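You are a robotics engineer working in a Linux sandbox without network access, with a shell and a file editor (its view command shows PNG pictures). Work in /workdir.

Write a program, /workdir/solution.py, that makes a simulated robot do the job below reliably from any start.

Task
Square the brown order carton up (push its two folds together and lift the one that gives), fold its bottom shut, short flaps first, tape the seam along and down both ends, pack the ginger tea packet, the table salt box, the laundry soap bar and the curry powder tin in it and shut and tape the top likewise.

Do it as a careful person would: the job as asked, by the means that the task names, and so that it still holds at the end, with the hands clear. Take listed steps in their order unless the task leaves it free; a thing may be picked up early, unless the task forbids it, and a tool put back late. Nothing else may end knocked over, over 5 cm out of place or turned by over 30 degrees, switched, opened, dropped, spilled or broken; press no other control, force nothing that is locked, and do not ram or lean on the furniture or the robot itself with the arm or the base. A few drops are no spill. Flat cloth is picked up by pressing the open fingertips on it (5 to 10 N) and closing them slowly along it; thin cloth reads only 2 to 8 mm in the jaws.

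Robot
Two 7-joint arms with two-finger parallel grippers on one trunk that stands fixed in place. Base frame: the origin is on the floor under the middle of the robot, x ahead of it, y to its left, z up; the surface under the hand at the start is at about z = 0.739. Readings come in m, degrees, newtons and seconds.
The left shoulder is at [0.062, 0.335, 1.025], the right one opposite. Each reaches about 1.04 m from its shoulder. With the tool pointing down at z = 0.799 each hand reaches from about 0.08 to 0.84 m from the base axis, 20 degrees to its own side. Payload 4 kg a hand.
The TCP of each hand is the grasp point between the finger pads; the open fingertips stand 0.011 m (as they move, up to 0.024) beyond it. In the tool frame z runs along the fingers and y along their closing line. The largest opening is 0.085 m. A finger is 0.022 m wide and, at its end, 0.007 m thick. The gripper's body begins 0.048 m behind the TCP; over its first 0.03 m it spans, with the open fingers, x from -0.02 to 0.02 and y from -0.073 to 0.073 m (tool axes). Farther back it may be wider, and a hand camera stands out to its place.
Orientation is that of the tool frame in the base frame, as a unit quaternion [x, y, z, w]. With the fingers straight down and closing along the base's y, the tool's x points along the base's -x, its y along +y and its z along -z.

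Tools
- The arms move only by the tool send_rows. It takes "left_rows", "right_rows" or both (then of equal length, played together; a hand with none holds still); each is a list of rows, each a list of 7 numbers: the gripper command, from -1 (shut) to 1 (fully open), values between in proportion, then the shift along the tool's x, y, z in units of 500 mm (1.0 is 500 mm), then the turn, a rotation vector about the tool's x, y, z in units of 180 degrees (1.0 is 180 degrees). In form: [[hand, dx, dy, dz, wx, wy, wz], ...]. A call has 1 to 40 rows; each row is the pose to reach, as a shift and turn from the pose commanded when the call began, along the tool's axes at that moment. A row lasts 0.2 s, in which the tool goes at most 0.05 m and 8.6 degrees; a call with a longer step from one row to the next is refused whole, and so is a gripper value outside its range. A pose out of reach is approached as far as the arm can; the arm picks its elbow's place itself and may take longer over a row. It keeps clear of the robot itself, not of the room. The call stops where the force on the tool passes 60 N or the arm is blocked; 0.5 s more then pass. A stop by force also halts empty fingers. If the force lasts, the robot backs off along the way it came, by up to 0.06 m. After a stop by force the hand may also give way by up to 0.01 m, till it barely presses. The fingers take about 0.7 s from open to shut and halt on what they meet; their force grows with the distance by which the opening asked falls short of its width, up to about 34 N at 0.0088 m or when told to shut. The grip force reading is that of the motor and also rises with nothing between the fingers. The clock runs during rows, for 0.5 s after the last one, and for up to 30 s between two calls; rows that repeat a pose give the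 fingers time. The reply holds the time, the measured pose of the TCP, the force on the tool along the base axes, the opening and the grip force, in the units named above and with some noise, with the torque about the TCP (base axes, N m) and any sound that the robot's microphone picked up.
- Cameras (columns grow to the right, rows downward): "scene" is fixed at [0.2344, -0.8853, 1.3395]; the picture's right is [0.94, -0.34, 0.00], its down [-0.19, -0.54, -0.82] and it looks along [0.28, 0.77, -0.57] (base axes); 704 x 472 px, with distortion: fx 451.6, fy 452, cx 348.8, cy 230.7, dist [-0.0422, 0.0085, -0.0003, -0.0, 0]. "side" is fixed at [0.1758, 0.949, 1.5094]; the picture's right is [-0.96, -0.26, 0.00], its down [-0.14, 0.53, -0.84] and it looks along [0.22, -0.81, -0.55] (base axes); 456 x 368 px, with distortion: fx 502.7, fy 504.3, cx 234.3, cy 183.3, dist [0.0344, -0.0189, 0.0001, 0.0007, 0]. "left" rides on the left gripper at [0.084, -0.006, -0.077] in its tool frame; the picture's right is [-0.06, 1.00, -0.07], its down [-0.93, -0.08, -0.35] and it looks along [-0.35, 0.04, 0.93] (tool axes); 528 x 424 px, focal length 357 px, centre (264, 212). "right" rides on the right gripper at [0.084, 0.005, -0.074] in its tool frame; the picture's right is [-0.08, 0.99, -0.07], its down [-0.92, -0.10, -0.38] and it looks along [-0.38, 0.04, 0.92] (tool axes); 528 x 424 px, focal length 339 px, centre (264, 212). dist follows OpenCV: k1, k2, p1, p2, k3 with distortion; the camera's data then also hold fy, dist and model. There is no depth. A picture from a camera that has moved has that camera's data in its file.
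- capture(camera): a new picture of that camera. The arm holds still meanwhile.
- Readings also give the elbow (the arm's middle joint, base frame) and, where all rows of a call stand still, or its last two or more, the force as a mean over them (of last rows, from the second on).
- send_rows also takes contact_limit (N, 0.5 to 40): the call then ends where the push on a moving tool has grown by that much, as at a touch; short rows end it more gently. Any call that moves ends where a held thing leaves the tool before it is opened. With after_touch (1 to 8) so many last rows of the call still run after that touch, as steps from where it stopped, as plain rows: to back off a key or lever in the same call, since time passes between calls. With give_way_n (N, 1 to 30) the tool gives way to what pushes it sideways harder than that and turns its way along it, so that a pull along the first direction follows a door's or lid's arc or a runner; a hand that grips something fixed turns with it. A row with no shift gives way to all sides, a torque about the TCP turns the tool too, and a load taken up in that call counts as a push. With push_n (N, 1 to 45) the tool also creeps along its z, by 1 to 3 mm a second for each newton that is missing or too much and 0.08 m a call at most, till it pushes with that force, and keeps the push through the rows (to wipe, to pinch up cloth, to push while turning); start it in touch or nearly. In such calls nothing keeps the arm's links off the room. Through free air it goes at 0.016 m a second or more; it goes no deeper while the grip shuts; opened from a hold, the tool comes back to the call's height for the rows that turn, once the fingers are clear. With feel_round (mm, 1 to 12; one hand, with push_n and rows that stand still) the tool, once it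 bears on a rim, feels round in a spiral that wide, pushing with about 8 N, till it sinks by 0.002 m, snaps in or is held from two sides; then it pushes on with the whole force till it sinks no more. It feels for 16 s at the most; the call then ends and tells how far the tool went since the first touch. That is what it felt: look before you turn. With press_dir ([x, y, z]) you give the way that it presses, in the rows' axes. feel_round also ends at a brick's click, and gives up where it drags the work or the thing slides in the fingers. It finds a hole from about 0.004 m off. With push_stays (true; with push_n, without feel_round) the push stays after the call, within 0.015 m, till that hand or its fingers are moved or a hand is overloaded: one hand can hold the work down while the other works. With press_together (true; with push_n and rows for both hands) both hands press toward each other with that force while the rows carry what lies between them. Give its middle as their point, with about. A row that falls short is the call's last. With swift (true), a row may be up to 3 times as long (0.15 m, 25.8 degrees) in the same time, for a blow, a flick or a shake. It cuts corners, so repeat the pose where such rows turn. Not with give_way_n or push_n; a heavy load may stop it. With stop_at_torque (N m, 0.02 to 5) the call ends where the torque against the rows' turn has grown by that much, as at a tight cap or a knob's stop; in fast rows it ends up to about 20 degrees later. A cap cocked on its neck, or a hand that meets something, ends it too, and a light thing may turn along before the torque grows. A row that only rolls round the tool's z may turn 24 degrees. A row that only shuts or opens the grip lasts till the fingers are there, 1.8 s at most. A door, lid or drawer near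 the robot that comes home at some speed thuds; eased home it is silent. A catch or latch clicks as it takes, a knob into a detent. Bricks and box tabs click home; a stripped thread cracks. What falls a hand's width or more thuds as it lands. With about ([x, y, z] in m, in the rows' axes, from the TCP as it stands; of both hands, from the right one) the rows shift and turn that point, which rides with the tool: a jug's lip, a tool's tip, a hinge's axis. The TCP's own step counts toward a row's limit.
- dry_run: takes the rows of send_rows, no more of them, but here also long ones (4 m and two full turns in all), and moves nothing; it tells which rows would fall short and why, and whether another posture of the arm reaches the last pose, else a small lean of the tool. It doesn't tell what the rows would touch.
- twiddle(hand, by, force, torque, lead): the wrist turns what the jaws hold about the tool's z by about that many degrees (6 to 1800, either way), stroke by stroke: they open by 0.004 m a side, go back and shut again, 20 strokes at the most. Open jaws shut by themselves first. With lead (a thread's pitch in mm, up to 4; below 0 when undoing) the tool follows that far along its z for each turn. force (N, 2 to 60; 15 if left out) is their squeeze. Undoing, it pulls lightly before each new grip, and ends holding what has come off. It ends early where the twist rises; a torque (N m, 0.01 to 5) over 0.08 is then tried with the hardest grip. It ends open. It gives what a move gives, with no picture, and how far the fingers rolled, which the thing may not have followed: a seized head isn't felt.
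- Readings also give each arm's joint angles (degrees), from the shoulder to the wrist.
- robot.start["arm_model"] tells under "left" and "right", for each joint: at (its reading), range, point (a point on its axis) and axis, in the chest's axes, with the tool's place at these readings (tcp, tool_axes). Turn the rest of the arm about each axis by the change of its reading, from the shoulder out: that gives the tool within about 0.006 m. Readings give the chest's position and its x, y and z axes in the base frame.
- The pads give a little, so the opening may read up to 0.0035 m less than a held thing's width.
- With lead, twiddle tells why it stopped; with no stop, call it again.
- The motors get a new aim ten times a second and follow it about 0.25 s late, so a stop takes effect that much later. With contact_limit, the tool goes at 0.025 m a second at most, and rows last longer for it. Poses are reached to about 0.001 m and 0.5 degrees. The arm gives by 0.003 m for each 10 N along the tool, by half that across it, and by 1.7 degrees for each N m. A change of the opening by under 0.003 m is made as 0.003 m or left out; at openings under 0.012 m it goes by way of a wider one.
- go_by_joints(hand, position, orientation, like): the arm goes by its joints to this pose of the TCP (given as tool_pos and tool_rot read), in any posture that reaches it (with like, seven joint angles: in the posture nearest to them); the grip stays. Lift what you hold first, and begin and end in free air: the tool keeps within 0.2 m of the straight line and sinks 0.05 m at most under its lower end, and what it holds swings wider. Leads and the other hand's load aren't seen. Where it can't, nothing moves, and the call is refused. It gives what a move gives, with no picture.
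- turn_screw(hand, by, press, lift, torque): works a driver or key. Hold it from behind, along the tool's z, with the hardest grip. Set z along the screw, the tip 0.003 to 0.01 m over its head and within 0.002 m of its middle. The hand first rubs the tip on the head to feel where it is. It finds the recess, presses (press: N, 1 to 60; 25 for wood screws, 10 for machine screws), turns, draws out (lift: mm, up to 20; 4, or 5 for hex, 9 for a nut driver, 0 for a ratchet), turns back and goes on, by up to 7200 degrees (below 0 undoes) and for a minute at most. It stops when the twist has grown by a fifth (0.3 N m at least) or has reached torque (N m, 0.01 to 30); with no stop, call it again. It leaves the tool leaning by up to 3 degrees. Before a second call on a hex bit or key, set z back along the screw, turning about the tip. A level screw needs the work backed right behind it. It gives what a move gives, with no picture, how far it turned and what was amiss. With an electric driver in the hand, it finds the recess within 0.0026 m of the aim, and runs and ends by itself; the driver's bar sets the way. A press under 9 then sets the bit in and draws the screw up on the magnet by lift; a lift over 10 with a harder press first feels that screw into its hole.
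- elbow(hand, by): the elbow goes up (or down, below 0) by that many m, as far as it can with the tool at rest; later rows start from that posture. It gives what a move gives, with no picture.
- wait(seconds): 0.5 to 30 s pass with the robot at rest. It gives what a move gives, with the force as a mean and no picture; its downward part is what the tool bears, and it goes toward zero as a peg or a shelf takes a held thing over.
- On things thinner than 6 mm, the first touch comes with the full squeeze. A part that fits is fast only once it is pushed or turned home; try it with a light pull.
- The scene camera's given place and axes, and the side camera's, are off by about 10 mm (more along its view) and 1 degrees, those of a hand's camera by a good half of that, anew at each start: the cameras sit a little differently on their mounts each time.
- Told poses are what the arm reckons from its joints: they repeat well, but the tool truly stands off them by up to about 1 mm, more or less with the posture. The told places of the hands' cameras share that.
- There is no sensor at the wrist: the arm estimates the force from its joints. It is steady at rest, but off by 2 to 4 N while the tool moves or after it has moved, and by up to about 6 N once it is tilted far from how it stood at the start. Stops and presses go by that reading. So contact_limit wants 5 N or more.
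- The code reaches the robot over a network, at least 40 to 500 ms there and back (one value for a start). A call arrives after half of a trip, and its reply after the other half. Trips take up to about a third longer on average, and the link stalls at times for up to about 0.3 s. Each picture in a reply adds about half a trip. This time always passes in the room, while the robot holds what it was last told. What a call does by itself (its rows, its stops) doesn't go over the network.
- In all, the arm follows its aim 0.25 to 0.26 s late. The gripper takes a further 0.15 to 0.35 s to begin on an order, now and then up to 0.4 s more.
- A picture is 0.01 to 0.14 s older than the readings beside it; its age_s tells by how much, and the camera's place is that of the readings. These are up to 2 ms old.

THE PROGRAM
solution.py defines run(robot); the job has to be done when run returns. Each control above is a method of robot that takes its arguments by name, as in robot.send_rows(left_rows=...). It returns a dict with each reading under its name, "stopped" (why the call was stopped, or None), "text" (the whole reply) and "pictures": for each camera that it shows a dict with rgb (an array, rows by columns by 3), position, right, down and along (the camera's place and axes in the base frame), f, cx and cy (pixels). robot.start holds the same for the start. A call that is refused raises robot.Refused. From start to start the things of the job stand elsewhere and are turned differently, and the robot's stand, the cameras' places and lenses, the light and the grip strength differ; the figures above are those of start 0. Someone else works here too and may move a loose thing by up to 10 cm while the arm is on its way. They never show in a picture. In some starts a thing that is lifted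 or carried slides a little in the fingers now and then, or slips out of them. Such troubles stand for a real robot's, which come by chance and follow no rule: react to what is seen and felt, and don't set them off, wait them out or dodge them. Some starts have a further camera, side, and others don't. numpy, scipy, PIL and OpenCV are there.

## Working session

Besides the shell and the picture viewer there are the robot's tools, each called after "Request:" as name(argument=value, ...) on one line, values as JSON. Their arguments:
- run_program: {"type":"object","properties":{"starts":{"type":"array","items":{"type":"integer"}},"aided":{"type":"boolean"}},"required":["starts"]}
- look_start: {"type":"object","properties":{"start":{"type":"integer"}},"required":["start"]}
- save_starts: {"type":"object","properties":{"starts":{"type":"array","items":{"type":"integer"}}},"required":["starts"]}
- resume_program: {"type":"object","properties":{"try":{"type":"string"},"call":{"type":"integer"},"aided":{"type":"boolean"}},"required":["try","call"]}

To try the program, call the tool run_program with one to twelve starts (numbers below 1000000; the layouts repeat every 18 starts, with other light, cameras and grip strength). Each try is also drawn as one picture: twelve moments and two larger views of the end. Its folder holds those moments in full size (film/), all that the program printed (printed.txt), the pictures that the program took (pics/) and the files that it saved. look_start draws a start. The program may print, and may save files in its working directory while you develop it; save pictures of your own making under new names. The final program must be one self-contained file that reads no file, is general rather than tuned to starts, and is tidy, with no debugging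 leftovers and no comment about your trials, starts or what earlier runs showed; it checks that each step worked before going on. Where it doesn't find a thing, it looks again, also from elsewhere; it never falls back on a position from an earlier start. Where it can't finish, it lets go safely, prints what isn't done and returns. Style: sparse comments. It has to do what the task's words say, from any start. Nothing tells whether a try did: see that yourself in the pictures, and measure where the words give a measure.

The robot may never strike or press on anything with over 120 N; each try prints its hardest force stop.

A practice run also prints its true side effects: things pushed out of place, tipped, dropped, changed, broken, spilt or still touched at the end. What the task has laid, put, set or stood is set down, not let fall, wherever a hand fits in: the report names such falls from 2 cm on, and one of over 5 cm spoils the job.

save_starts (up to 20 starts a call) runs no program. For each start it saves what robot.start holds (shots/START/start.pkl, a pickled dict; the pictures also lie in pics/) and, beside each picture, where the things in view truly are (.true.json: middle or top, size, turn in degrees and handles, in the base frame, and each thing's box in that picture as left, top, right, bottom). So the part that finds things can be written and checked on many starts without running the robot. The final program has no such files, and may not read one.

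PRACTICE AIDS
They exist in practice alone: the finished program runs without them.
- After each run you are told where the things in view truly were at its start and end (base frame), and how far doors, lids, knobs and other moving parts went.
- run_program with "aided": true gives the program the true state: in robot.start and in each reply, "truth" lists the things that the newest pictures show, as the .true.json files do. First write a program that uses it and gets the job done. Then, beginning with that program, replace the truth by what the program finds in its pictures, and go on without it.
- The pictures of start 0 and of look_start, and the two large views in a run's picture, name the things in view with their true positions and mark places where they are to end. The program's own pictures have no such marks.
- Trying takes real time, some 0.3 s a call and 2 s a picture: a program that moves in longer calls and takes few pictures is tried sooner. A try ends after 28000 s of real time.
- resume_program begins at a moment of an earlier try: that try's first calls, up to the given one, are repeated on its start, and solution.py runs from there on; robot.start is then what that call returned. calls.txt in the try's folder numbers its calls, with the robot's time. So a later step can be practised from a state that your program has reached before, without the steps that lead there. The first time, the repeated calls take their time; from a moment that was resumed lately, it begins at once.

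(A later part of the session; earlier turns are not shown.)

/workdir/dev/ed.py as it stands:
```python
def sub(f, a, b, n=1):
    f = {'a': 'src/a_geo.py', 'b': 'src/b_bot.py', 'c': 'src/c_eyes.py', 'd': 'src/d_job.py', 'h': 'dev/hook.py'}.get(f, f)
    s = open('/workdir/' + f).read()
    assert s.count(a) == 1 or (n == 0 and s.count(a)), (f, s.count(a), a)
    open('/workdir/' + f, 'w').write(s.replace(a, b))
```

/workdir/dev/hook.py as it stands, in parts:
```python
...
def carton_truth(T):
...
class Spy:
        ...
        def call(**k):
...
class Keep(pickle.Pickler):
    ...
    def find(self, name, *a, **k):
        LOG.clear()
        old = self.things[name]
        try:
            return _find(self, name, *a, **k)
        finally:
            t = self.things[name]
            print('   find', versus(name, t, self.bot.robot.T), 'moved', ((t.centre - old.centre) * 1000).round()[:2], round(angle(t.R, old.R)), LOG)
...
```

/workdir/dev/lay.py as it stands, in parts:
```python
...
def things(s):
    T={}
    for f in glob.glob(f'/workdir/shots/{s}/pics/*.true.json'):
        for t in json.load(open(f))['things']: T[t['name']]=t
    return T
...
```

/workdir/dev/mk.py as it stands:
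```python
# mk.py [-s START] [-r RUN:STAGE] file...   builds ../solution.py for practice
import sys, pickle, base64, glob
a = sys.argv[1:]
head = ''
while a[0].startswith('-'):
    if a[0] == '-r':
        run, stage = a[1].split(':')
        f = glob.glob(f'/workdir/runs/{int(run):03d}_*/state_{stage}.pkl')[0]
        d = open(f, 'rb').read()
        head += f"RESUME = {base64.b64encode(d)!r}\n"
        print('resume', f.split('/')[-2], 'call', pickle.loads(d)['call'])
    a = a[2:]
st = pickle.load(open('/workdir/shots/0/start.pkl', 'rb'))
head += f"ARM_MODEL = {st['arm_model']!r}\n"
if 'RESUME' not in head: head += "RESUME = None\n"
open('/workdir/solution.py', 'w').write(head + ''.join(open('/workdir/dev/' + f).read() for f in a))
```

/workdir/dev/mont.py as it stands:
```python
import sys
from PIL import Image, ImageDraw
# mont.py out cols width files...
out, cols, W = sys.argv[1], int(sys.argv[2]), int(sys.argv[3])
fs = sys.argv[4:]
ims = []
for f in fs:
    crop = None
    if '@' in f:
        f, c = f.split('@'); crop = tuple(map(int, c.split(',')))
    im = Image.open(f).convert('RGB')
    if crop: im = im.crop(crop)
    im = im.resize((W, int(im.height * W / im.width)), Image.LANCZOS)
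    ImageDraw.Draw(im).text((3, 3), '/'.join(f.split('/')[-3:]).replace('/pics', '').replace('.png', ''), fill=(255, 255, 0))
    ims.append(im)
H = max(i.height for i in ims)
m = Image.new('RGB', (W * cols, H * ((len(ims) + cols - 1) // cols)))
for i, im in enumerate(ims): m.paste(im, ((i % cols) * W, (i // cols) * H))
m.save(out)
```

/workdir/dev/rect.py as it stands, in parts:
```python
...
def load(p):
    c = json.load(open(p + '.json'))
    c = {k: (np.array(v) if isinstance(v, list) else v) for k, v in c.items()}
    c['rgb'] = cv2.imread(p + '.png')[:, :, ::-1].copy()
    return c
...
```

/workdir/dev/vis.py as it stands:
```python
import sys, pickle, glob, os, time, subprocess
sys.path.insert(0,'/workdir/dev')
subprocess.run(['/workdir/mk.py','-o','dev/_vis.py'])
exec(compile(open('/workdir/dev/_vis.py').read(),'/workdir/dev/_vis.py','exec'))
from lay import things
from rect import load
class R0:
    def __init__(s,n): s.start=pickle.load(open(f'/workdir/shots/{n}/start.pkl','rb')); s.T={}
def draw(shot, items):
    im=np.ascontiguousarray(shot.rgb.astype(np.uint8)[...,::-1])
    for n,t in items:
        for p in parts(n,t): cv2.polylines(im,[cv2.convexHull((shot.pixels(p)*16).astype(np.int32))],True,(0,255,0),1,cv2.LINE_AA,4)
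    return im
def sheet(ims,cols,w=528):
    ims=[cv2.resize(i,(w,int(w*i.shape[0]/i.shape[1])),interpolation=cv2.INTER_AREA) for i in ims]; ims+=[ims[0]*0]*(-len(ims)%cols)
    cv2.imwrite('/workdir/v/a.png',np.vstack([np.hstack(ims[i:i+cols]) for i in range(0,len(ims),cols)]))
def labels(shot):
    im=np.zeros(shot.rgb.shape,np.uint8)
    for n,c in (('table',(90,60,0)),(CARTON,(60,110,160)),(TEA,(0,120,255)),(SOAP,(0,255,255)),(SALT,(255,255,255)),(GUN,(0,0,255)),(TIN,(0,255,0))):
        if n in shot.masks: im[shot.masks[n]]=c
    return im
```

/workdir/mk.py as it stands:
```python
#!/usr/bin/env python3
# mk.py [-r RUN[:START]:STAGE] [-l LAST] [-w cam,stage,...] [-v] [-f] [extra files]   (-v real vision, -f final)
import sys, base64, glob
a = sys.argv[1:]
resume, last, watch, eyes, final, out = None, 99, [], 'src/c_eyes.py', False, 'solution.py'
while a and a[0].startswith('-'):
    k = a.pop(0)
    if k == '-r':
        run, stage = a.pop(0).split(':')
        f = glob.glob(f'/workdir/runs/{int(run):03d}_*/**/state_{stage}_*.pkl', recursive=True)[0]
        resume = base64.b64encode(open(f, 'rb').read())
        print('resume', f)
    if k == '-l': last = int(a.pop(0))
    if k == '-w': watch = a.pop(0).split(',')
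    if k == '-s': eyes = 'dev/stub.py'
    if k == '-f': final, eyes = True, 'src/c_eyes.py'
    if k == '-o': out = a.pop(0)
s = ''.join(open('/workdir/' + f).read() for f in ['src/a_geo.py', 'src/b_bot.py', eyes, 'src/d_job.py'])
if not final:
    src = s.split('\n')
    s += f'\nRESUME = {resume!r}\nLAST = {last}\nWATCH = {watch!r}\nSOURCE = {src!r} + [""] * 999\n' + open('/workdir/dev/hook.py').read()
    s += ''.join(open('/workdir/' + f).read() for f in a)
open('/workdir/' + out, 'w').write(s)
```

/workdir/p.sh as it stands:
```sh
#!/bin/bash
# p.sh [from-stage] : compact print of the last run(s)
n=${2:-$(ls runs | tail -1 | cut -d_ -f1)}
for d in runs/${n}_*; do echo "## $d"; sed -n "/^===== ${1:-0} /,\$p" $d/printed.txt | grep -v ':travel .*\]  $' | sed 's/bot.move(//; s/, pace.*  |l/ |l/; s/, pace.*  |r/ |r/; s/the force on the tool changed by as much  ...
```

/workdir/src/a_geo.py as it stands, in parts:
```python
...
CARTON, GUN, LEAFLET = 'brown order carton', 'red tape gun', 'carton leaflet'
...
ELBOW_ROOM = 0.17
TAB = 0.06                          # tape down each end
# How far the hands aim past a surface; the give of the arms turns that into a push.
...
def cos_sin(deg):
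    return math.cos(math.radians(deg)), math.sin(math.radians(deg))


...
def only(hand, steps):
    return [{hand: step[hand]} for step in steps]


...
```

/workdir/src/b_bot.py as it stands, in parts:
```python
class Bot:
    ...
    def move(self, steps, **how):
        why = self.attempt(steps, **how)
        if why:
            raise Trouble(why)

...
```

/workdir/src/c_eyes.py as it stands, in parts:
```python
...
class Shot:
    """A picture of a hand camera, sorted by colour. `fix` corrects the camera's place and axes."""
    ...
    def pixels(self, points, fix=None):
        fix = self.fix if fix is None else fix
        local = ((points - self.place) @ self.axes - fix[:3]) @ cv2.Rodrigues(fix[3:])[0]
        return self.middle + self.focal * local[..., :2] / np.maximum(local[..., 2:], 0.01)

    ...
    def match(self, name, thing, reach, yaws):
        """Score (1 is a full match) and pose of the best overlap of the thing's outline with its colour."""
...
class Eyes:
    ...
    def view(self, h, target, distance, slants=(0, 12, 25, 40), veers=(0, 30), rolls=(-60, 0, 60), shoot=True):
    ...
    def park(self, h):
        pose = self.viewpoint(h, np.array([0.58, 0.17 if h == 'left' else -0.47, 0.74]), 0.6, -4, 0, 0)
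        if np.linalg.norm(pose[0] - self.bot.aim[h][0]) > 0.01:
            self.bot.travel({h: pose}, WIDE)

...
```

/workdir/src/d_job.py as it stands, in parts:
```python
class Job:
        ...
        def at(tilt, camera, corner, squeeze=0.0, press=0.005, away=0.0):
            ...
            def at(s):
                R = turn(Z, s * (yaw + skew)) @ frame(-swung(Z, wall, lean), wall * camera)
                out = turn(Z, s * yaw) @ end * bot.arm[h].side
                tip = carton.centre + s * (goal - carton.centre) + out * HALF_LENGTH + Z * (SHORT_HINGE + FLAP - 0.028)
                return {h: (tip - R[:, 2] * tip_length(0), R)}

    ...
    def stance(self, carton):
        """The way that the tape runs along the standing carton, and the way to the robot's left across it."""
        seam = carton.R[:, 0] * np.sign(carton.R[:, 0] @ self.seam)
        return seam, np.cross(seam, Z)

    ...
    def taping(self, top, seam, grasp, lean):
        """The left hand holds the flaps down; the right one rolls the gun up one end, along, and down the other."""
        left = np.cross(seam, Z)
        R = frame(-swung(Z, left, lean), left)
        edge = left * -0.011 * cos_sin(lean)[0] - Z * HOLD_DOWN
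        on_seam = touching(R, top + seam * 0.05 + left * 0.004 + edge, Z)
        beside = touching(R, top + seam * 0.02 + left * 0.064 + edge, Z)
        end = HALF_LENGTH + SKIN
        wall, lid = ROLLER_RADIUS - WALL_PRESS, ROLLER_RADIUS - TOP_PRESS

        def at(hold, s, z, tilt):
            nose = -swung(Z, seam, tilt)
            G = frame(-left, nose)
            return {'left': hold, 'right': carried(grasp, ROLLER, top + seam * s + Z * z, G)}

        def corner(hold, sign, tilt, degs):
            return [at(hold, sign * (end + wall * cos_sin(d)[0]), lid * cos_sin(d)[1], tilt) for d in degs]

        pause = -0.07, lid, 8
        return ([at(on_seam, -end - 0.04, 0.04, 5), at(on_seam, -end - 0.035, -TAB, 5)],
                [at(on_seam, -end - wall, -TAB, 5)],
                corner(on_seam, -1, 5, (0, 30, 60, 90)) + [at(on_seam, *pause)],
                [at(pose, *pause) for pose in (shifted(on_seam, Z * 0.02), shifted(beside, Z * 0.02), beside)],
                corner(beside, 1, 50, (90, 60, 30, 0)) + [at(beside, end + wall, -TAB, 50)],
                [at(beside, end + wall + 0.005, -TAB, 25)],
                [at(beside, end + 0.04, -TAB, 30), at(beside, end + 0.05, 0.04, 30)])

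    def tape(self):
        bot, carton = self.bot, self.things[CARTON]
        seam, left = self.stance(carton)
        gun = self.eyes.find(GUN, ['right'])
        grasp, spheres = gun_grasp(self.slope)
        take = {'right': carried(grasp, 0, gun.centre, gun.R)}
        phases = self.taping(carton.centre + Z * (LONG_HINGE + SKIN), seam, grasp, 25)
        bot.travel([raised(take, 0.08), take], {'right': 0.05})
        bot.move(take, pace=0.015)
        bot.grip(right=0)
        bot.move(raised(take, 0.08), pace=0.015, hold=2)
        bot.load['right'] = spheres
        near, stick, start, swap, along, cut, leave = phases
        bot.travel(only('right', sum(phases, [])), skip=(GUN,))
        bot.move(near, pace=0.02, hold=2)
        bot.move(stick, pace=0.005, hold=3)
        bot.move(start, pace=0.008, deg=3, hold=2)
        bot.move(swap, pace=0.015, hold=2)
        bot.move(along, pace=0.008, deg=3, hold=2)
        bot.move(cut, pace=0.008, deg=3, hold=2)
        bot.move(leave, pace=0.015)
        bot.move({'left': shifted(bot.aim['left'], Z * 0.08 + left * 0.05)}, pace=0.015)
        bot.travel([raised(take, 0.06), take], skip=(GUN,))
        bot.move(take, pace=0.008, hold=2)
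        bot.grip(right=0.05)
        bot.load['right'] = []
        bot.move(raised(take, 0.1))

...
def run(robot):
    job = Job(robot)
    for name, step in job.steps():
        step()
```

```bash
cd /workdir && ./p.sh 5 | sed -n 18,60p
```

```text
98 shot rbf:95 lbf:88 rw:87 [0.483, -0.183, 0.87] y20.0 t90
99 238s shut:folding |l F[-2  3 15] gap0 g31 d[-1 -1  9]  
100 shot bbf:90 rbf:96 lbf:90 rw:88 ftf:3 [0.485, -0.189, 0.87] y19.0 t90
101 240s shut:{'right': shifted(bot.aim   |r F[ 1  0 -1] gap85 g0  
102 shot bbf:90 rbf:90 lbf:90 rw:88 [0.485, -0.19, 0.87] y19.0 t90
   best shut long_motion [(0, ('right', 25, 1)), (0, ('right', 25, -1)), (0, ('right', 35, 1))]
104 244s shut:near)   |r F[-2  0 -1] gap0 g33  
105 shot bbf:90 rbf:90 lbf:90 rw:88 [0.485, -0.19, 0.87] y19.0 t90
106 251s shut:folding |r F[-5 -6 20] gap0 g31 d[ 2 -1 11]  
107 shot bbf:90 fbf:90 rbf:90 lbf:90 rw:88 [0.484, -0.189, 0.87] y19.0 t90
108 255s shut:[{'left': shifted(bot.aim   |l F[ 0  3 17] gap0 g31 d[ 1  0 12]  
109 shot fbf:90 lbf:90 bbf:90 rbf:90 rw:88 [0.484, -0.188, 0.87] y19.0 t90
110 257s shut:{'right': shifted(bot.aim   |r F[-2 -2 -3] gap0 g33  
111 shot lbf:90 bbf:90 fbf:87 rbf:90 rw:88 ftf:3 [0.485, -0.19, 0.87] y19.0 t90
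===== 6 tape the bottom call 111 cpu 2
   find red tape g at [ 0.641 -0.382  0.773] y-13 moved [-1. -3.] 1 ['s0.85', 'f0.84']
115 267s tape:take |r F[-1 -1  1] gap50 g0  
116 shot lbf:90 bbf:90 fbf:87 rbf:90 rw:88 [0.485, -0.189, 0.87] y19.0 t90
117 269s tape:bot.grip(right=0)   |r F[-1 -1  0] gap22 g41  
118 shot lbf:90 bbf:90 fbf:87 rbf:90 rw:88 [0.485, -0.189, 0.87] y19.0 t90
119 271s tape:raised(take, 0.08) |r F[ 0  0 -6] gap22 g41  
120 shot lbf:90 bbf:90 fbf:87 rbf:90 rw:88 [0.485, -0.189, 0.87] y19.0 t90
122 278s tape:near |l F[ 1  0 16] gap0 g30 d[ 2 -2 12] |r F[-3  0 -3] gap22 g41  
123 shot lbf:90 bbf:90 fbf:87 rbf:90 rw:88 [0.485, -0.189, 0.87] y19.0 t90
124 281s tape:stick |l F[ 1  0 16] gap0 g31 d[ 2 -2 12] |r F[-1 -1 -4] gap22 g40  
125 shot lbf:90 bbf:90 fbf:87 rbf:90 rw:88 [0.485, -0.189, 0.87] y19.0 t90
126 286s tape:start |l F[ 2  0 16] gap0 g31 d[ 2 -2 12] |r F[-1  0  8] gap22 g41 d[0 0 6]  rip, rip
127 shot lbf:90 bbf:90 fbf:90 rbf:90 rw:88 [0.485, -0.189, 0.87] y19.0 t90
128 289s tape:swap |l F[-2  1 17] gap0 g31 d[ 1 -1 12] |r F[-3 -2  8] gap22 g41 d[0 0 6]  
129 shot bbf:90 lbf:90 fbf:90 rbf:90 rw:88 [0.485, -0.189, 0.87] y19.0 t90
130 298s tape:along |l F[-1  0 17] gap0 g30 d[ 1 -1 12] |r F[-4 -2  2] gap22 g41  rip, rip, rip, rip, rip, rip
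131 shot bbf:90 lbf:90 fbf:90 rbf:90 rw:88 [0.485, -0.19, 0.87] y19.0 t90
132 302s tape:along |l F[-1  0 17] gap0 g31 d[ 1 -1 12] |r F[-5 -2 12] gap32 g41 d[-2  0  6]  rip, rip
133 shot bbf:90 lbf:90 fbf:90 rbf:90 rw:88 [0.485, -0.19, 0.87] y19.0 t90
134 305s tape:cut |l F[-1  1 17] gap0 g30 d[ 1 -1 12] |r F[-7 -4 28] gap37 g41 d[-2  1 11]  rip
135 shot bbf:90 lbf:90 fbf:90 rbf:90 rw:88 [0.485, -0.189, 0.87] y19.0 t90
136 308s tape:leave |l F[-1  0 18] gap0 g31 d[ 1 -1 12] |r F[-4 -2 -4] gap22 g42  rip, rip
137 shot bbf:90 lbf:90 fbf:90 rbf:90 rw:88 [0.485, -0.19, 0.87] y19.0 t90
138 310s tape:{'left': shifted(bot.aim[   |l F[ 2  0 -1] gap0 g33 d[0 2 1]  
139 shot bbf:90 lbf:90 rbf:90 fbf:90 rw:88 [0.484, -0.188, 0.87] y19.0 t90
   !! way cost right 4525
140 315s tape:travel   |r F[ 0  1 -3] gap22 g42 q[-27  58 -44  70  34  76 -30]  snap
141 318s tape:take |r F[ 1  0 -2] gap22 g40 d[0 0 2]  
```

```bash
cd /workdir && cp -r runs/035_start17 keep/ && cat > sc.sh <<'E'
#!/bin/bash
# sc.sh cols width crop call... : montage of the scene/side pictures printed as "N shot" in the last run
d=runs/${D:-$(ls runs | tail -1)}; c=$1; w=$2; crop=$3; shift 3
python3 - $d $c $w $crop "$@" <<'P'
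import sys,re,glob,subprocess
d,c,w,crop,*calls=sys.argv[1:]
shots=[l.split()[0] for l in open(d+'/printed.txt') if re.match(r'\d+ shot',l)]
fs=sorted(f for f in glob.glob(d+'/pics/*.png') if 'scene' in f or 'side' in f)[-len(shots):]
subprocess.run(['python3','dev/mont.py','v/a.png',c,w]+[fs[shots.index(k)]+('@'+crop if crop!='-' else '') for k in calls])
P
E
chmod +x sc.sh; ./sc.sh 4 390 340,40,560,280 123 125 127 131 133 135 137 147
```

```text
(no output)
```

View /workdir/v/a.png

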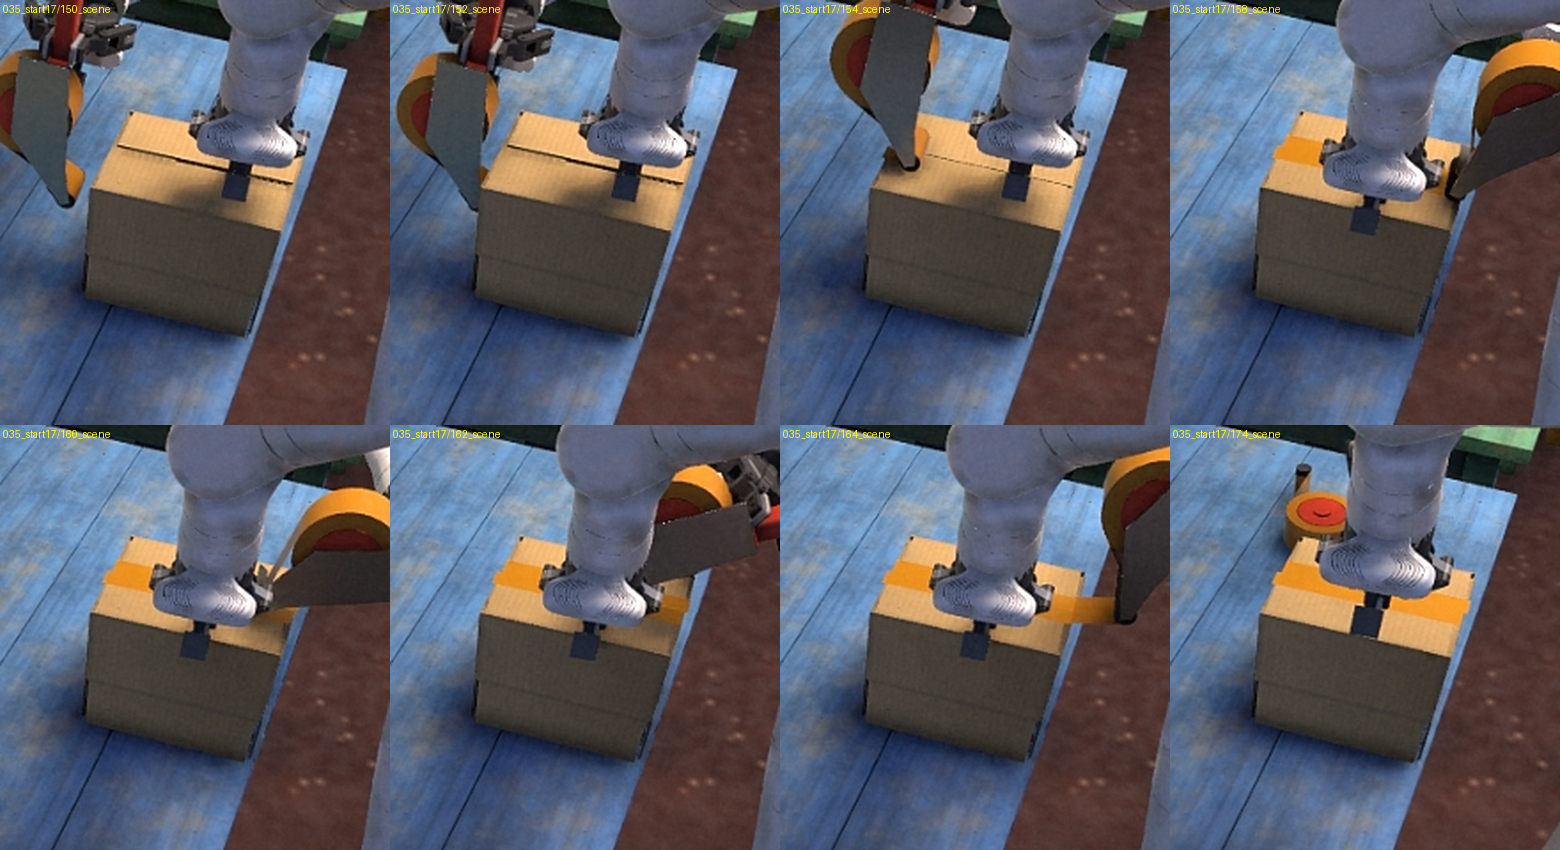

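```bash
cd /workdir && python3 - <<'E'
exec(open('dev/ed.py').read())
sub('d',"""            return [at(hold, sign * (end + wall * cos_sin(d)[0]), lid * cos_sin(d)[1], tilt) for d in degs]
""","""            return [at(hold, sign * (end + lid * cos_sin(d)[0]), lid * cos_sin(d)[1], tilt) for d in degs]
""")
sub('d',"corner(on_seam, -1, 5, (0, 30, 60, 90)) + [","[at(on_seam, -end - wall, -0.008, 5)] + corner(on_seam, -1, 5, (0, 30, 60, 90)) + [")
sub('d',"(90, 60, 30, 0)) + [at(beside, end + wall, -TAB, 50)],","(90, 60, 30, 0)), [at(beside, end + wall, z, 50) for z in (-0.008, -TAB)],")
sub('d',"[at(beside, end + wall + 0.005, -TAB, 25)],","[at(beside, end + wall, -TAB, t) for t in (42, 36, 30, 24)],")
sub('d',"bot, carton = self.bot, self.things[CARTON]\n        seam, left = self.stance(carton)\n        gun","bot, carton = self.bot, self.eyes.find(CARTON, ['right'])\n        seam, left = self.stance(carton)\n        gun")
sub('d',"near, stick, start, swap, along, cut, leave = phases","near, stick, start, swap, along, down, cut, leave = phases")
sub('d',"        bot.move(near, pace=0.02, hold=2)\n        bot.move(stick, pace=0.005, hold=3)\n        bot.move(start,","        bot.move(only('right', near), pace=0.02, hold=2)\n        bot.move(only('right', stick), pace=0.005, hold=3)\n        bot.move(only('right', start),")
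sub('d',"        bot.move(cut, pace=0.008, deg=3, hold=2)\n","        bot.move(down, pace=0.006, deg=3, hold=2)\n        for c in cut:\n            bot.move(c, pace=0.008, deg=3, hold=2)\n")
E
cat > dev/x2.py <<'E'

_tape = Job.tape
def tape(self):
    _tape(self)
    c = self.things[CARTON]; seam, left = self.stance(c)
    self.eyes.park('left')
    self.eyes.view('right', c.centre + seam * 0.08, 0.3, slants=(45, 55), veers=(0, 20))
    self.eyes.view('right', c.centre - seam * 0.08, 0.3, slants=(-25, -35), veers=(0, 20))
Job.tape = tape
E
./mk.py -r 35:6 -l 6 -w scene,tape dev/x2.py
```

```text
resume /workdir/runs/035_start17/state_6_111.pkl
```

Request:
resume_program(try="035_start17", call=111, aided=true)

```text
start 17: the program ran to its end; ended at 355 s after 54 calls; force stops 0; side effects: none; picture: runs/036_start17/film.png
truly, at the start (base frame, m): brown order carton middle [0.515, 0.007, 0.746], turned -71.0 degrees; ginger tea packet middle [0.343, 0.229, 0.762], turned 49.0 degrees; brown order carton inside top [0.473, -0.008, 0.822], turned -71.0 degrees; table salt box middle [0.285, 0.405, 0.764], turned -116.0 degrees; laundry soap bar middle [0.591, 0.37, 0.761], turned 117.0 degrees; curry powder tin middle [0.476, 0.312, 0.765], turned -131.0 degrees; brown order carton back bottom flap middle [0.48, -0.164, 0.755], turned to 0.0 degrees (shut 90.0, open 0.0); brown order carton front bottom flap middle [0.431, -0.023, 0.746], turned to 0.0 degrees (shut 90.0, open 0.0); brown order carton left bottom flap middle [0.425, 0.007, 0.752], turned to 0.0 degrees (shut 90.0, open 0.0); brown order carton back wall middle [0.564, -0.135, 0.755], turned to 178.0 degrees (shut 90.0, open 0.0); brown order carton right bottom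 flap middle [0.494, -0.191, 0.748], turned to -0.0 degrees (shut 90.0, open 0.0); brown order carton left wall middle [0.505, 0.035, 0.752], turned to 2.0 degrees (shut 90.0, open 0.0); brown order carton right wall middle [0.574, -0.164, 0.748], turned to 2.0 degrees (shut 90.0, open 0.0); brown order carton back top flap middle [0.648, -0.106, 0.755], turned to 0.0 degrees (shut 90.0, open 0.0); brown order carton left top flap middle [0.585, 0.063, 0.752], turned to 0.0 degrees (shut 90.0, open 0.0); brown order carton front top flap middle [0.599, 0.036, 0.746], turned to 0.0 degrees (shut 90.0, open 0.0)
truly, at the end (base frame, m): brown order carton middle [0.487, -0.181, 0.87], turned 21.0 degrees; ginger tea packet middle [0.343, 0.229, 0.762], turned 49.0 degrees; brown order carton inside top [0.459, -0.11, 0.915], turned 21.0 degrees; table salt box middle [0.285, 0.405, 0.764], turned -116.0 degrees; laundry soap bar middle [0.591, 0.37, 0.761], turned 117.0 degrees; curry powder tin middle [0.476, 0.312, 0.765], turned -131.0 degrees; brown order carton right bottom flap middle [0.526, -0.083, 0.917], turned to 90.0 degrees (shut 90.0, open 0.0); brown order carton back bottom flap middle [0.45, -0.072, 0.921], turned to 90.3 degrees (shut 90.0, open 0.0); brown order carton front bottom flap middle [0.473, -0.146, 0.921], turned to 90.3 degrees (shut 90.0, open 0.0); brown order carton right wall middle [0.562, -0.071, 0.87], turned to 88.0 degrees (shut 90.0, open 0.0); brown order carton back wall middle [0.437, -0.036, 0.87], turned to 92.0 degrees (shut 90.0, open 0.0); brown order carton left bottom flap middle [0.398, -0.134, 0.917], turned to 90.0 degrees (shut 90.0, open 0.0); brown order carton right top flap middle [0.562, -0.071, 0.786],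 turned to -0.0 degrees (shut 90.0, open 0.0); brown order carton left wall middle [0.362, -0.147, 0.87], turned to 88.0 degrees (shut 90.0, open 0.0); brown order carton back top flap middle [0.437, -0.037, 0.782], turned to 1.8 degrees (shut 90.0, open 0.0); brown order carton front top flap middle [0.487, -0.181, 0.782], turned to 0.8 degrees (shut 90.0, open 0.0)
truly, parts that move: brown order carton back bottom flap turns from 90 (shut) to 0 (open) degrees: 0 at the start, -1.4 to 90.3 on the way, 90.3 at the end; brown order carton front bottom flap turns from 90 (shut) to 0 (open) degrees: 0 at the start, -1.3 to 90.3 on the way, 90.3 at the end; brown order carton left bottom flap turns from 90 (shut) to 0 (open) degrees: 0 at the start, 0 to 90 on the way, 90 at the end; brown order carton back wall turns from 90 (shut) to 0 (open) degrees: 178 at the start, 90.8 to 178 on the way, 92 at the end; brown order carton right bottom flap turns from 90 (shut) to 0 (open) degrees: -0 at the start, -0 to 96 on the way, 90 at the end; brown order carton left wall turns from 90 (shut) to 0 (open) degrees: 2 at the start, 2 to 89.2 on the way, 88 at the end; brown order carton right wall turns from 90 (shut) to 0 (open) degrees: 2 at the start, 2 to 89.2 on the way, 88 at the end; brown order carton back top flap turns from 90 (shut) to 0 (open) degrees: 0 at the start, -0.9 to 2.1 on the way, 1.8 at the end
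:90 rbf:90 rw:88 [0.485, -0.192, 0.87] y19.0 t90
136 310s tape:bot.move(down, pace=0.006, deg=3,    |l F[ 1  1 17] gap0 g31 d[ 2 -1 12] |r F[-8 -3 -3] gap22 g41  rip
137 shot bbf:90 lbf:90 fbf:90 rbf:90 rw:88 [0.486, -0.191, 0.87] y19.0 t90
138 312s tape:bot.move(c, pace=0.008, deg=3, hol   |l F[ 1  0 17] gap0 g31 d[ 2 -1 12] |r F[-9 -2 -3] gap22 g40  snap
139 shot bbf:90 lbf:90 fbf:90 rbf:90 rw:88 [0.487, -0.191, 0.87] y19.0 t90
140 314s tape:bot.move(c, pace=0.008, deg=3, hol   |l F[ 4  2 16] gap0 g31 d[ 4  0 12] |r F[-13  -4  -1] gap22 g41 d[-3  0  2]  
141 shot bbf:90 lbf:90 fbf:90 rbf:90 rw:88 [0.49, -0.19, 0.87] y20.0 t90
142 316s tape:bot.move(c, pace=0.008, deg=3, hol   |l F[ 7  3 15] gap0 g31 d[ 6  1 12] |r F[-13  -6   3] gap22 g41 d[-5 -1  3]  
143 shot bbf:90 lbf:90 fbf:90 rbf:90 rw:88 [0.494, -0.187, 0.87] y20.0 t90
144 318s tape:bot.move(c, pace=0.008, deg=3, hol   |l F[ 8  3 14] gap0 g31 d[ 6  1 12] |r F[-19  -5  10] gap22 g41 d[-7 -1  6]  
145 shot bbf:90 lbf:90 fbf:90 rbf:90 rw:88 [0.495, -0.187, 0.87] y21.0 t90
146 321s tape:bot.move(leave, pace=0.015)   |l F[ 7  3 15] gap0 g31 d[ 7  1 12] |r F[-5 -2 -4] gap22 g41  
147 shot bbf:90 lbf:90 fbf:90 rbf:90 rw:88 [0.495, -0.187, 0.87] y21.0 t90
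148 323s tape:bot.move({'left': shifted(bot.aim[   |l F[ 2  0 -1] gap0 g33  
149 shot bbf:90 lbf:90 rbf:90 fbf:90 rw:88 [0.487, -0.181, 0.87] y21.0 t90
   !! way cost right 5868
150 328s tape:travel   |r F[ 0  0 -8] gap22 g41 q[-21  54 -30  70  22  73 -22]  
151 329s tape:travel   |r F[ 0 -1 -6] gap22 g41 q[-21  54 -30  70  22  73 -22]  
152 332s tape:bot.move(take, pace=0.008, hold=2)   |r F[-1 -1 -5] gap22 g41  
153 shot bbf:90 lbf:90 rbf:90 fbf:90 rw:88 [0.487, -0.181, 0.87] y21.0 t90
154 334s tape:bot.grip(right=0.05)   |r F[-1 -1 -3] gap51 g0  
155 shot bbf:90 lbf:90 rbf:90 fbf:90 rw:88 [0.487, -0.181, 0.87] y21.0 t90
156 336s tape:bot.move(raised(take, 0.1))   |r F[-2 -1  0] gap51 g0 d[0 0 2]  
157 shot bbf:90 lbf:90 rbf:90 fbf:90 rw:88 [0.487, -0.181, 0.87] y21.0 t90
158 342s tape:travel   |l F[0 0 0] gap85 g0 q[21 17 10 55 -6 86  7]  
159 342s tape:travel   |l F[0 1 0] gap85 g0 q[21 17 10 55 -6 86  6]  
160 348s tape:travel   |r F[-5  1 -2] gap85 g0 q[-102   76 -107  135   25   46   95]  
162 353s tape:travel   |r F[ 1 -1  1] gap85 g0 q[ 16  46 -43  40  32 104  -2]  
163 354s tape:travel   |r F[ 0  0 -1] gap85 g0 q[ 16  46 -43  41  32 103  -2]  
===== 7 end call 164 cpu 2
165 shot rbf:90 bbf:90 fbf:90 rw:88 lbf:90 [0.487, -0.181, 0.87] y21.0 t90
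```

```bash
cd /workdir && cp -r runs/036_start17 keep/ && ./p.sh 6 | grep -v " shot" | head -14; P=runs/036_start17/pics; ./sc.sh 4 390 340,40,560,280 137 139 145 149; cp v/a.png v/b.png; python3 dev/mont.py v/c.png 3 520 $(ls $P/*right.png | tail -4 | sed 2d); python3 dev/mont.py v/a.png 1 1560 v/b.png v/c.png
```

```text
## runs/036_start17
===== 6 tape the bottom call 111 cpu 0
   find brown orde err [-1.7 -2.4 -0.1] dy-0.2 corner 86.4 folds [90. 90.  0.  0.] | lbf:90 bbf:90 fbf:87 rbf:90 rw:88 ftf:3 [0.485, -0.189, 0.87] y19.0 t90 moved [ -1. -12.] 2 ['s0.59', 'f0.70']
   find red tape g at [ 0.643 -0.381  0.773] y-13 moved [ 0. -2.] 1 ['s0.85', 'f0.87']
117 273s tape:take |r F[ 0  0 -2] gap50 g0  
119 275s tape:bot.grip(right=0)   |r F[ 0  0 -1] gap22 g40  
121 277s tape:raised(take, 0.08) |r F[ 1 -1 -5] gap22 g41  
   !! way cost right 978
124 284s tape:only('right', near) |r F[-4  0 -5] gap22 g41  
126 287s tape:only('right', stick), pac   |r F[ 0  0 -5] gap22 g42 d[ 3 -1  1]  
128 292s tape:only('right', start), pac   |r F[-3 -2  5] gap22 g41 d[0 0 5]  rip, rip, rip
130 296s tape:swap |l F[ 0  2 17] gap0 g31 d[ 1  0 12] |r F[-3 -2  5] gap22 g41 d[0 0 4]  
132 305s tape:along |l F[ 0  1 18] gap0 g31 d[ 1 -1 12] |r F[-6 -1 -3] gap22 g40  rip, rip, rip, rip, rip, rip
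134 306s tape:along |l F[ 0  1 17] gap0 g31 d[ 1 -1 12] |r F[-7 -2 -3] gap22 g41  rip
```

View /workdir/v/a.png

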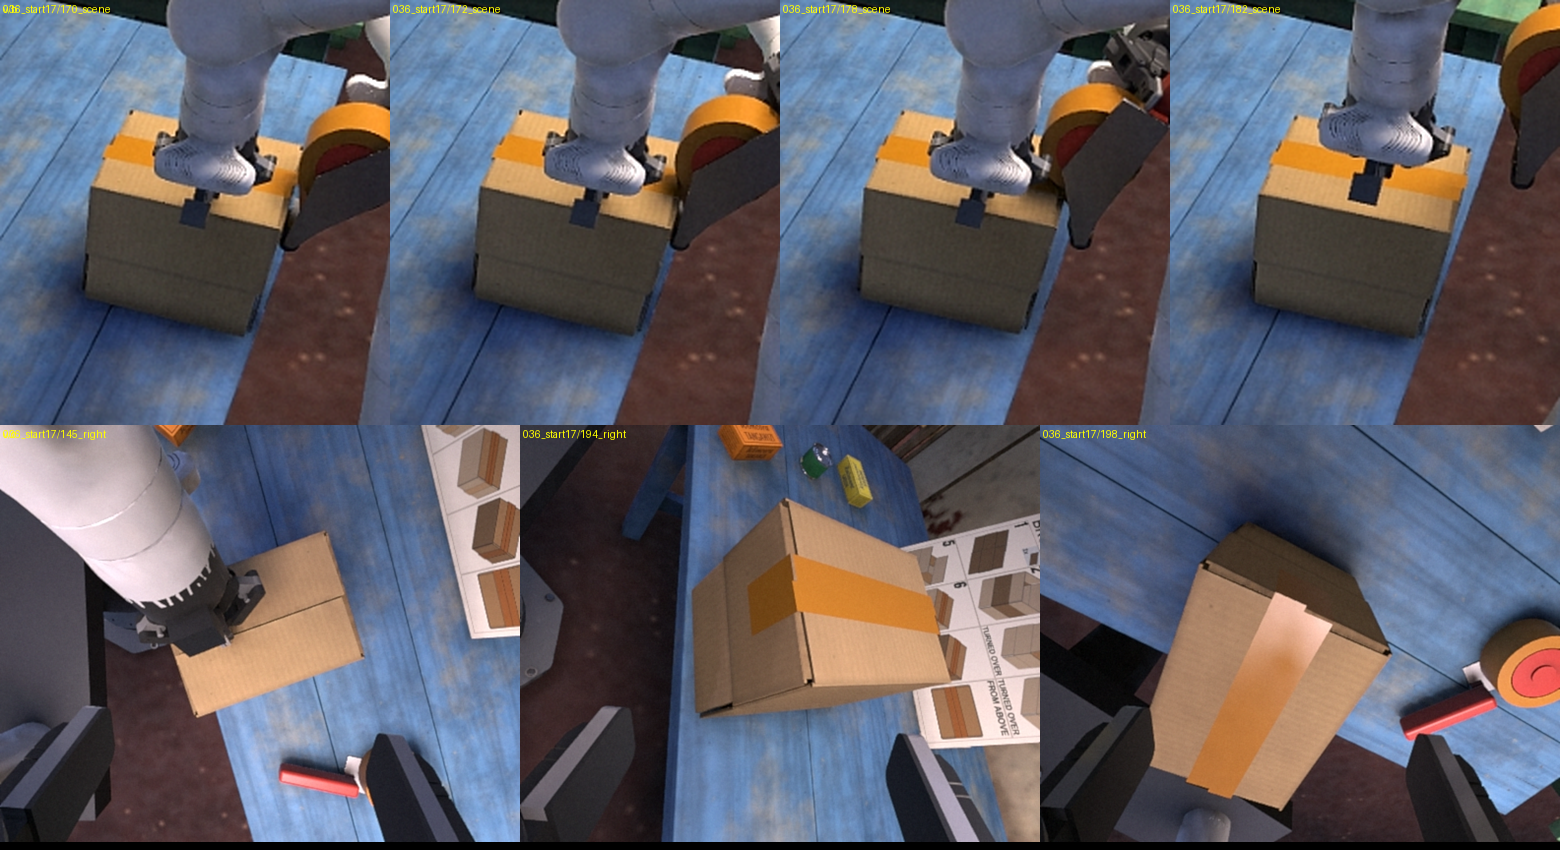

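```bash
cd /workdir
cat > /tmp/t1.py <<'E'
exec(open('/workdir/dev/vis.py').read())
ims=[]
for f,sg in (('161',1),('164',-1)):
    h,T,p=pickle.load(open(f'/workdir/keep/036_start17/shot_{f}.pkl','rb'))
    c=carton_truth(T) or c; s=Shot(p,np.r_[.0001,-.0015,-.003,np.radians([-.19,-.12,.22])])
    seam=-c.R[:,0]*np.sign(c.R[0,0])*sg; left=np.cross(seam,Z)
    g=c.centre+seam*.109+Z*.0527+np.arange(-20,120)[:,None,None]*-Z/1000+np.arange(-90,90)[None,:,None]*left/1000
    im=s.at(s.rgb,s.pixels(g)); hue=s.at(s.hue,s.pixels(g))
    print(hue[20:100:5,80:100,0].mean(1).round(2), hue[20:100:5,80:100,1].mean(1).round(2))
E
python3 /tmp/t1.py; python3 - <<'E'
exec(open('/workdir/dev/ed.py').read())
sub('a',"TAB = 0.06 ","TAB = 0.066")
sub('d',"for t in (42, 36, 30, 24)","for t in (42, 37, 32)")
sub('d',"""        for c in cut:
            bot.move(c, pace=0.008, deg=3, hold=2)
""","""        for step in cut:
            if 'snap' not in bot.heard:
                bot.move(step, deg=3, hold=2)
""")
sub('d',"        bot.load['right'] = spheres\n","        bot.load['right'], bot.heard = spheres, ''\n")
E
./mk.py -r 36:7 -l 11 -w scene,tumble,spread,transfer,shut
```

```text
[0.45 0.45 0.46 0.45 0.46 0.46 0.46 0.45 0.46 0.45 0.46 0.45 0.31 0.24 0.24 0.23] [0.86 0.95 0.93 0.94 0.92 0.96 0.98 0.97 0.96 0.94 0.96 0.89 0.36 0.24 0.23 0.24]
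[0.25 0.26 0.31 0.34 0.33 0.33 0.33 0.33 0.33 0.33 0.32 0.32 0.31 0.27 0.24 0.22] [0.18 0.18 0.25 0.32 0.32 0.31 0.31 0.31 0.29 0.29 0.29 0.29 0.29 0.28 0.27 0.27]
resume /workdir/runs/036_start17/state_7_164.pkl
```

Request:
resume_program(try="036_start17", call=164, aided=true)

```text
start 17: the program ran to its end; ended at 815 s after 198 calls; force stops 0; side effects: none; picture: runs/037_start17/film.png
truly, at the start (base frame, m): brown order carton middle [0.515, 0.007, 0.746], turned -71.0 degrees; ginger tea packet middle [0.343, 0.229, 0.762], turned 49.0 degrees; brown order carton inside top [0.473, -0.008, 0.822], turned -71.0 degrees; table salt box middle [0.285, 0.405, 0.764], turned -116.0 degrees; laundry soap bar middle [0.591, 0.37, 0.761], turned 117.0 degrees; curry powder tin middle [0.476, 0.312, 0.765], turned -131.0 degrees; brown order carton back bottom flap middle [0.48, -0.164, 0.755], turned to 0.0 degrees (shut 90.0, open 0.0); brown order carton front bottom flap middle [0.431, -0.023, 0.746], turned to 0.0 degrees (shut 90.0, open 0.0); brown order carton left bottom flap middle [0.425, 0.007, 0.752], turned to 0.0 degrees (shut 90.0, open 0.0); brown order carton back wall middle [0.564, -0.135, 0.755], turned to 178.0 degrees (shut 90.0, open 0.0); brown order carton right bottom flap middle [0.494, -0.191, 0.748], turned to -0.0 degrees (shut 90.0, open 0.0); brown order carton left wall middle [0.505, 0.035, 0.752], turned to 2.0 degrees (shut 90.0, open 0.0); brown order carton right wall middle [0.574, -0.164, 0.748], turned to 2.0 degrees (shut 90.0, open 0.0); brown order carton back top flap middle [0.648, -0.106, 0.755], turned to 0.0 degrees (shut 90.0, open 0.0); brown order carton left top flap middle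 [0.585, 0.063, 0.752], turned to 0.0 degrees (shut 90.0, open 0.0); brown order carton front top flap middle [0.599, 0.036, 0.746], turned to 0.0 degrees (shut 90.0, open 0.0)
truly, at the end (base frame, m): brown order carton middle [0.48, -0.148, 0.796], turned -164.0 degrees; ginger tea packet middle [0.421, -0.082, 0.769], turned 105.0 degrees; brown order carton inside top [0.459, -0.074, 0.752], turned -164.0 degrees; table salt box middle [0.491, -0.065, 0.771], turned -73.0 degrees; laundry soap bar middle [0.492, -0.062, 0.808], turned 107.0 degrees; curry powder tin middle [0.419, -0.087, 0.808], turned -115.0 degrees; brown order carton back top flap middle [0.444, -0.039, 0.847], turned to 90.3 degrees (shut 90.0, open 0.0); red tape gun middle [0.645, -0.381, 0.773], turned -13.0 degrees; brown order carton back wall middle [0.434, -0.002, 0.796], turned to 92.0 degrees (shut 90.0, open 0.0); brown order carton right top flap middle [0.391, -0.093, 0.843], turned to 90.0 degrees (shut 90.0, open 0.0); brown order carton left top flap middle [0.523, -0.058, 0.843], turned to 90.0 degrees (shut 90.0, open 0.0); brown order carton front top flap middle [0.47, -0.112, 0.847], turned to 90.3 degrees (shut 90.0, open 0.0); brown order carton right wall middle [0.354, -0.104, 0.796], turned to 88.0 degrees (shut 90.0, open 0.0); brown order carton back bottom flap middle [0.444, -0.039, 0.746], turned to 90.0 degrees (shut 90.0, open 0.0); brown order carton left wall middle [0.56, -0.046, 0.796], turned to 88.0 degrees (shut 90.0, open 0.0); brown order carton right bottom flap middle [0.391, -0.093, 0.749], turned to 89.7 degrees (shut 90.0, open 0.0)
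truly, parts that move: brown order carton back bottom flap turns from 90 (shut) to 0 (open) degrees: 0 at the start, 0 to 90.3 on the way, 90 at the end; brown order carton front bottom flap turns from 90 (shut) to 0 (open) degrees: 0 at the start, 0 to 90.3 on the way, 90 at the end; brown order carton left bottom flap turns from 90 (shut) to 0 (open) degrees: 0 at the start, 0 to 90 on the way, 89.7 at the end; brown order carton back wall turns from 90 (shut) to 0 (open) degrees: 178 at the start, 92 to 178 on the way, 92 at the end; brown order carton right bottom flap turns from 90 (shut) to 0 (open) degrees: -0 at the start, -0 to 90 on the way, 89.7 at the end; brown order carton left wall turns from 90 (shut) to 0 (open) degrees: 2 at the start, 2 to 88 on the way, 88 at the end; brown order carton right wall turns from 90 (shut) to 0 (open) degrees: 2 at the start, 2 to 88 on the way, 88 at the end; brown order carton back top flap turns from 90 (shut) to 0 (open) degrees: 0 at the start, -75.8 to 90.5 on the way, 90.3 at the end
1 -2] gap0 g24  
338 shot rtf:90 btf:90 ftf:90 rw:88 ltf:90 rbf:90 bbf:90 fbf:90 lbf:90 [0.48, -0.148, 0.796] y-164.0 t90
===== 11 tape the top call 338 cpu 8
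339 750s tape:travel   |r F[-4  1  1] gap85 g0 q[  5  13 -11  80 -18  82  73]  
   find brown orde err [ 1.5 -1.2 -1.1] dy-0.4 corner 88.8 folds [90. 90. 90. 90.] | rtf:90 btf:90 ftf:90 rw:88 ltf:90 rbf:90 bbf:90 fbf:90 lbf:90 [0.48, -0.148, 0.796] y-164.0 t90 moved [3. 0.] 0 ['s0.59', 'f0.63']
341 754s tape:travel   |r F[-1 -2 -3] gap85 g0 q[-20  42   0  48 -21  95  99]  
   find red tape g at [ 0.645 -0.381  0.773] y-13 moved [1. 0.] 0 ['s0.86', 'f0.89']
343 759s tape:travel   |r F[ 0 -1  0] gap50 g0 q[  6  50  27  70 -21  75   8]  
344 760s tape:bot.move(take, pace=0.015)   |r F[ 0  1 -3] gap50 g0  
345 763s tape:bot.grip(right=0)   |r F[ 0  0 -1] gap22 g41  
346 766s tape:bot.move(raised(take, 0.08), pace=   |r F[ 0 -1 -5] gap22 g41  
347 770s tape:travel   |r F[-4 -2 -3] gap22 g41 q[ -5  67 -12  58 -80 102 -53]  
348 771s tape:travel   |r F[-5 -2 -4] gap22 g41 q[ -5  67 -13  58 -80 103 -53]  
349 774s tape:bot.move(only('right', near), pace   |r F[-5  0 -3] gap22 g40  
350 776s tape:bot.move(only('right', stick), pac   |r F[ 0  1 -2] gap22 g41  rip
351 781s tape:bot.move(only('right', start), pac   |r F[-4  0  2] gap22 g41 d[-1  0  5]  rip, snap, rip, rip
352 784s tape:bot.move(swap, pace=0.015, hold=2)   |l F[-5  4 26] gap0 g31 d[ 0  0 13] |r F[-3  1  2] gap22 g41 d[-1  0  5]  
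353 793s tape:bot.move(along, pace=0.008, deg=3,   |l F[-5  4 26] gap0 g30 d[ 0  0 13] |r F[-7 -1  0] gap22 g40 d[-2 -2  2]  rip, rip, rip, rip, rip, rip, rip
354 794s tape:bot.move(along, pace=0.008, deg=3,   |l F[-5  3 26] gap0 g31 d[ 0  0 13] |r F[-8 -2 -2] gap22 g41  rip
355 798s tape:bot.move(down, pace=0.006, deg=3,    |l F[-5  3 26] gap0 g31 d[ 1  0 13] |r F[-7 -2 -3] gap22 g41 d[-2 -1  1]  rip, snap, rip
356 801s tape:bot.move(leave, pace=0.015)   |l F[-5  4 26] gap0 g31 d[ 1  0 13] |r F[-4  1 -3] gap22 g41 d[-1 -1  1]  snap
357 803s tape:bot.move({'left': shifted(bot.aim[   |l F[0 1 0] gap0 g31  
358 808s tape:travel   |r F[ 0 -1 -5] gap22 g41 q[-14  51 -15  70  10  71 -14]  
359 811s tape:bot.move(take, pace=0.008, hold=2)   |r F[ 0 -2 -3] gap22 g40  
360 813s tape:bot.grip(right=0.05)   |r F[-1 -2  0] gap51 g0  
361 815s tape:bot.move(raised(take, 0.1))   |r F[ 1 -1 -1] gap51 g0 d[ 0  1 -2]  
===== 12 end call 361 cpu 8
362 shot btf:90 rtf:90 ltf:90 ftf:90 rw:88 bbf:90 rbf:90 [0.48, -0.148, 0.796] y-164.0 t90
```

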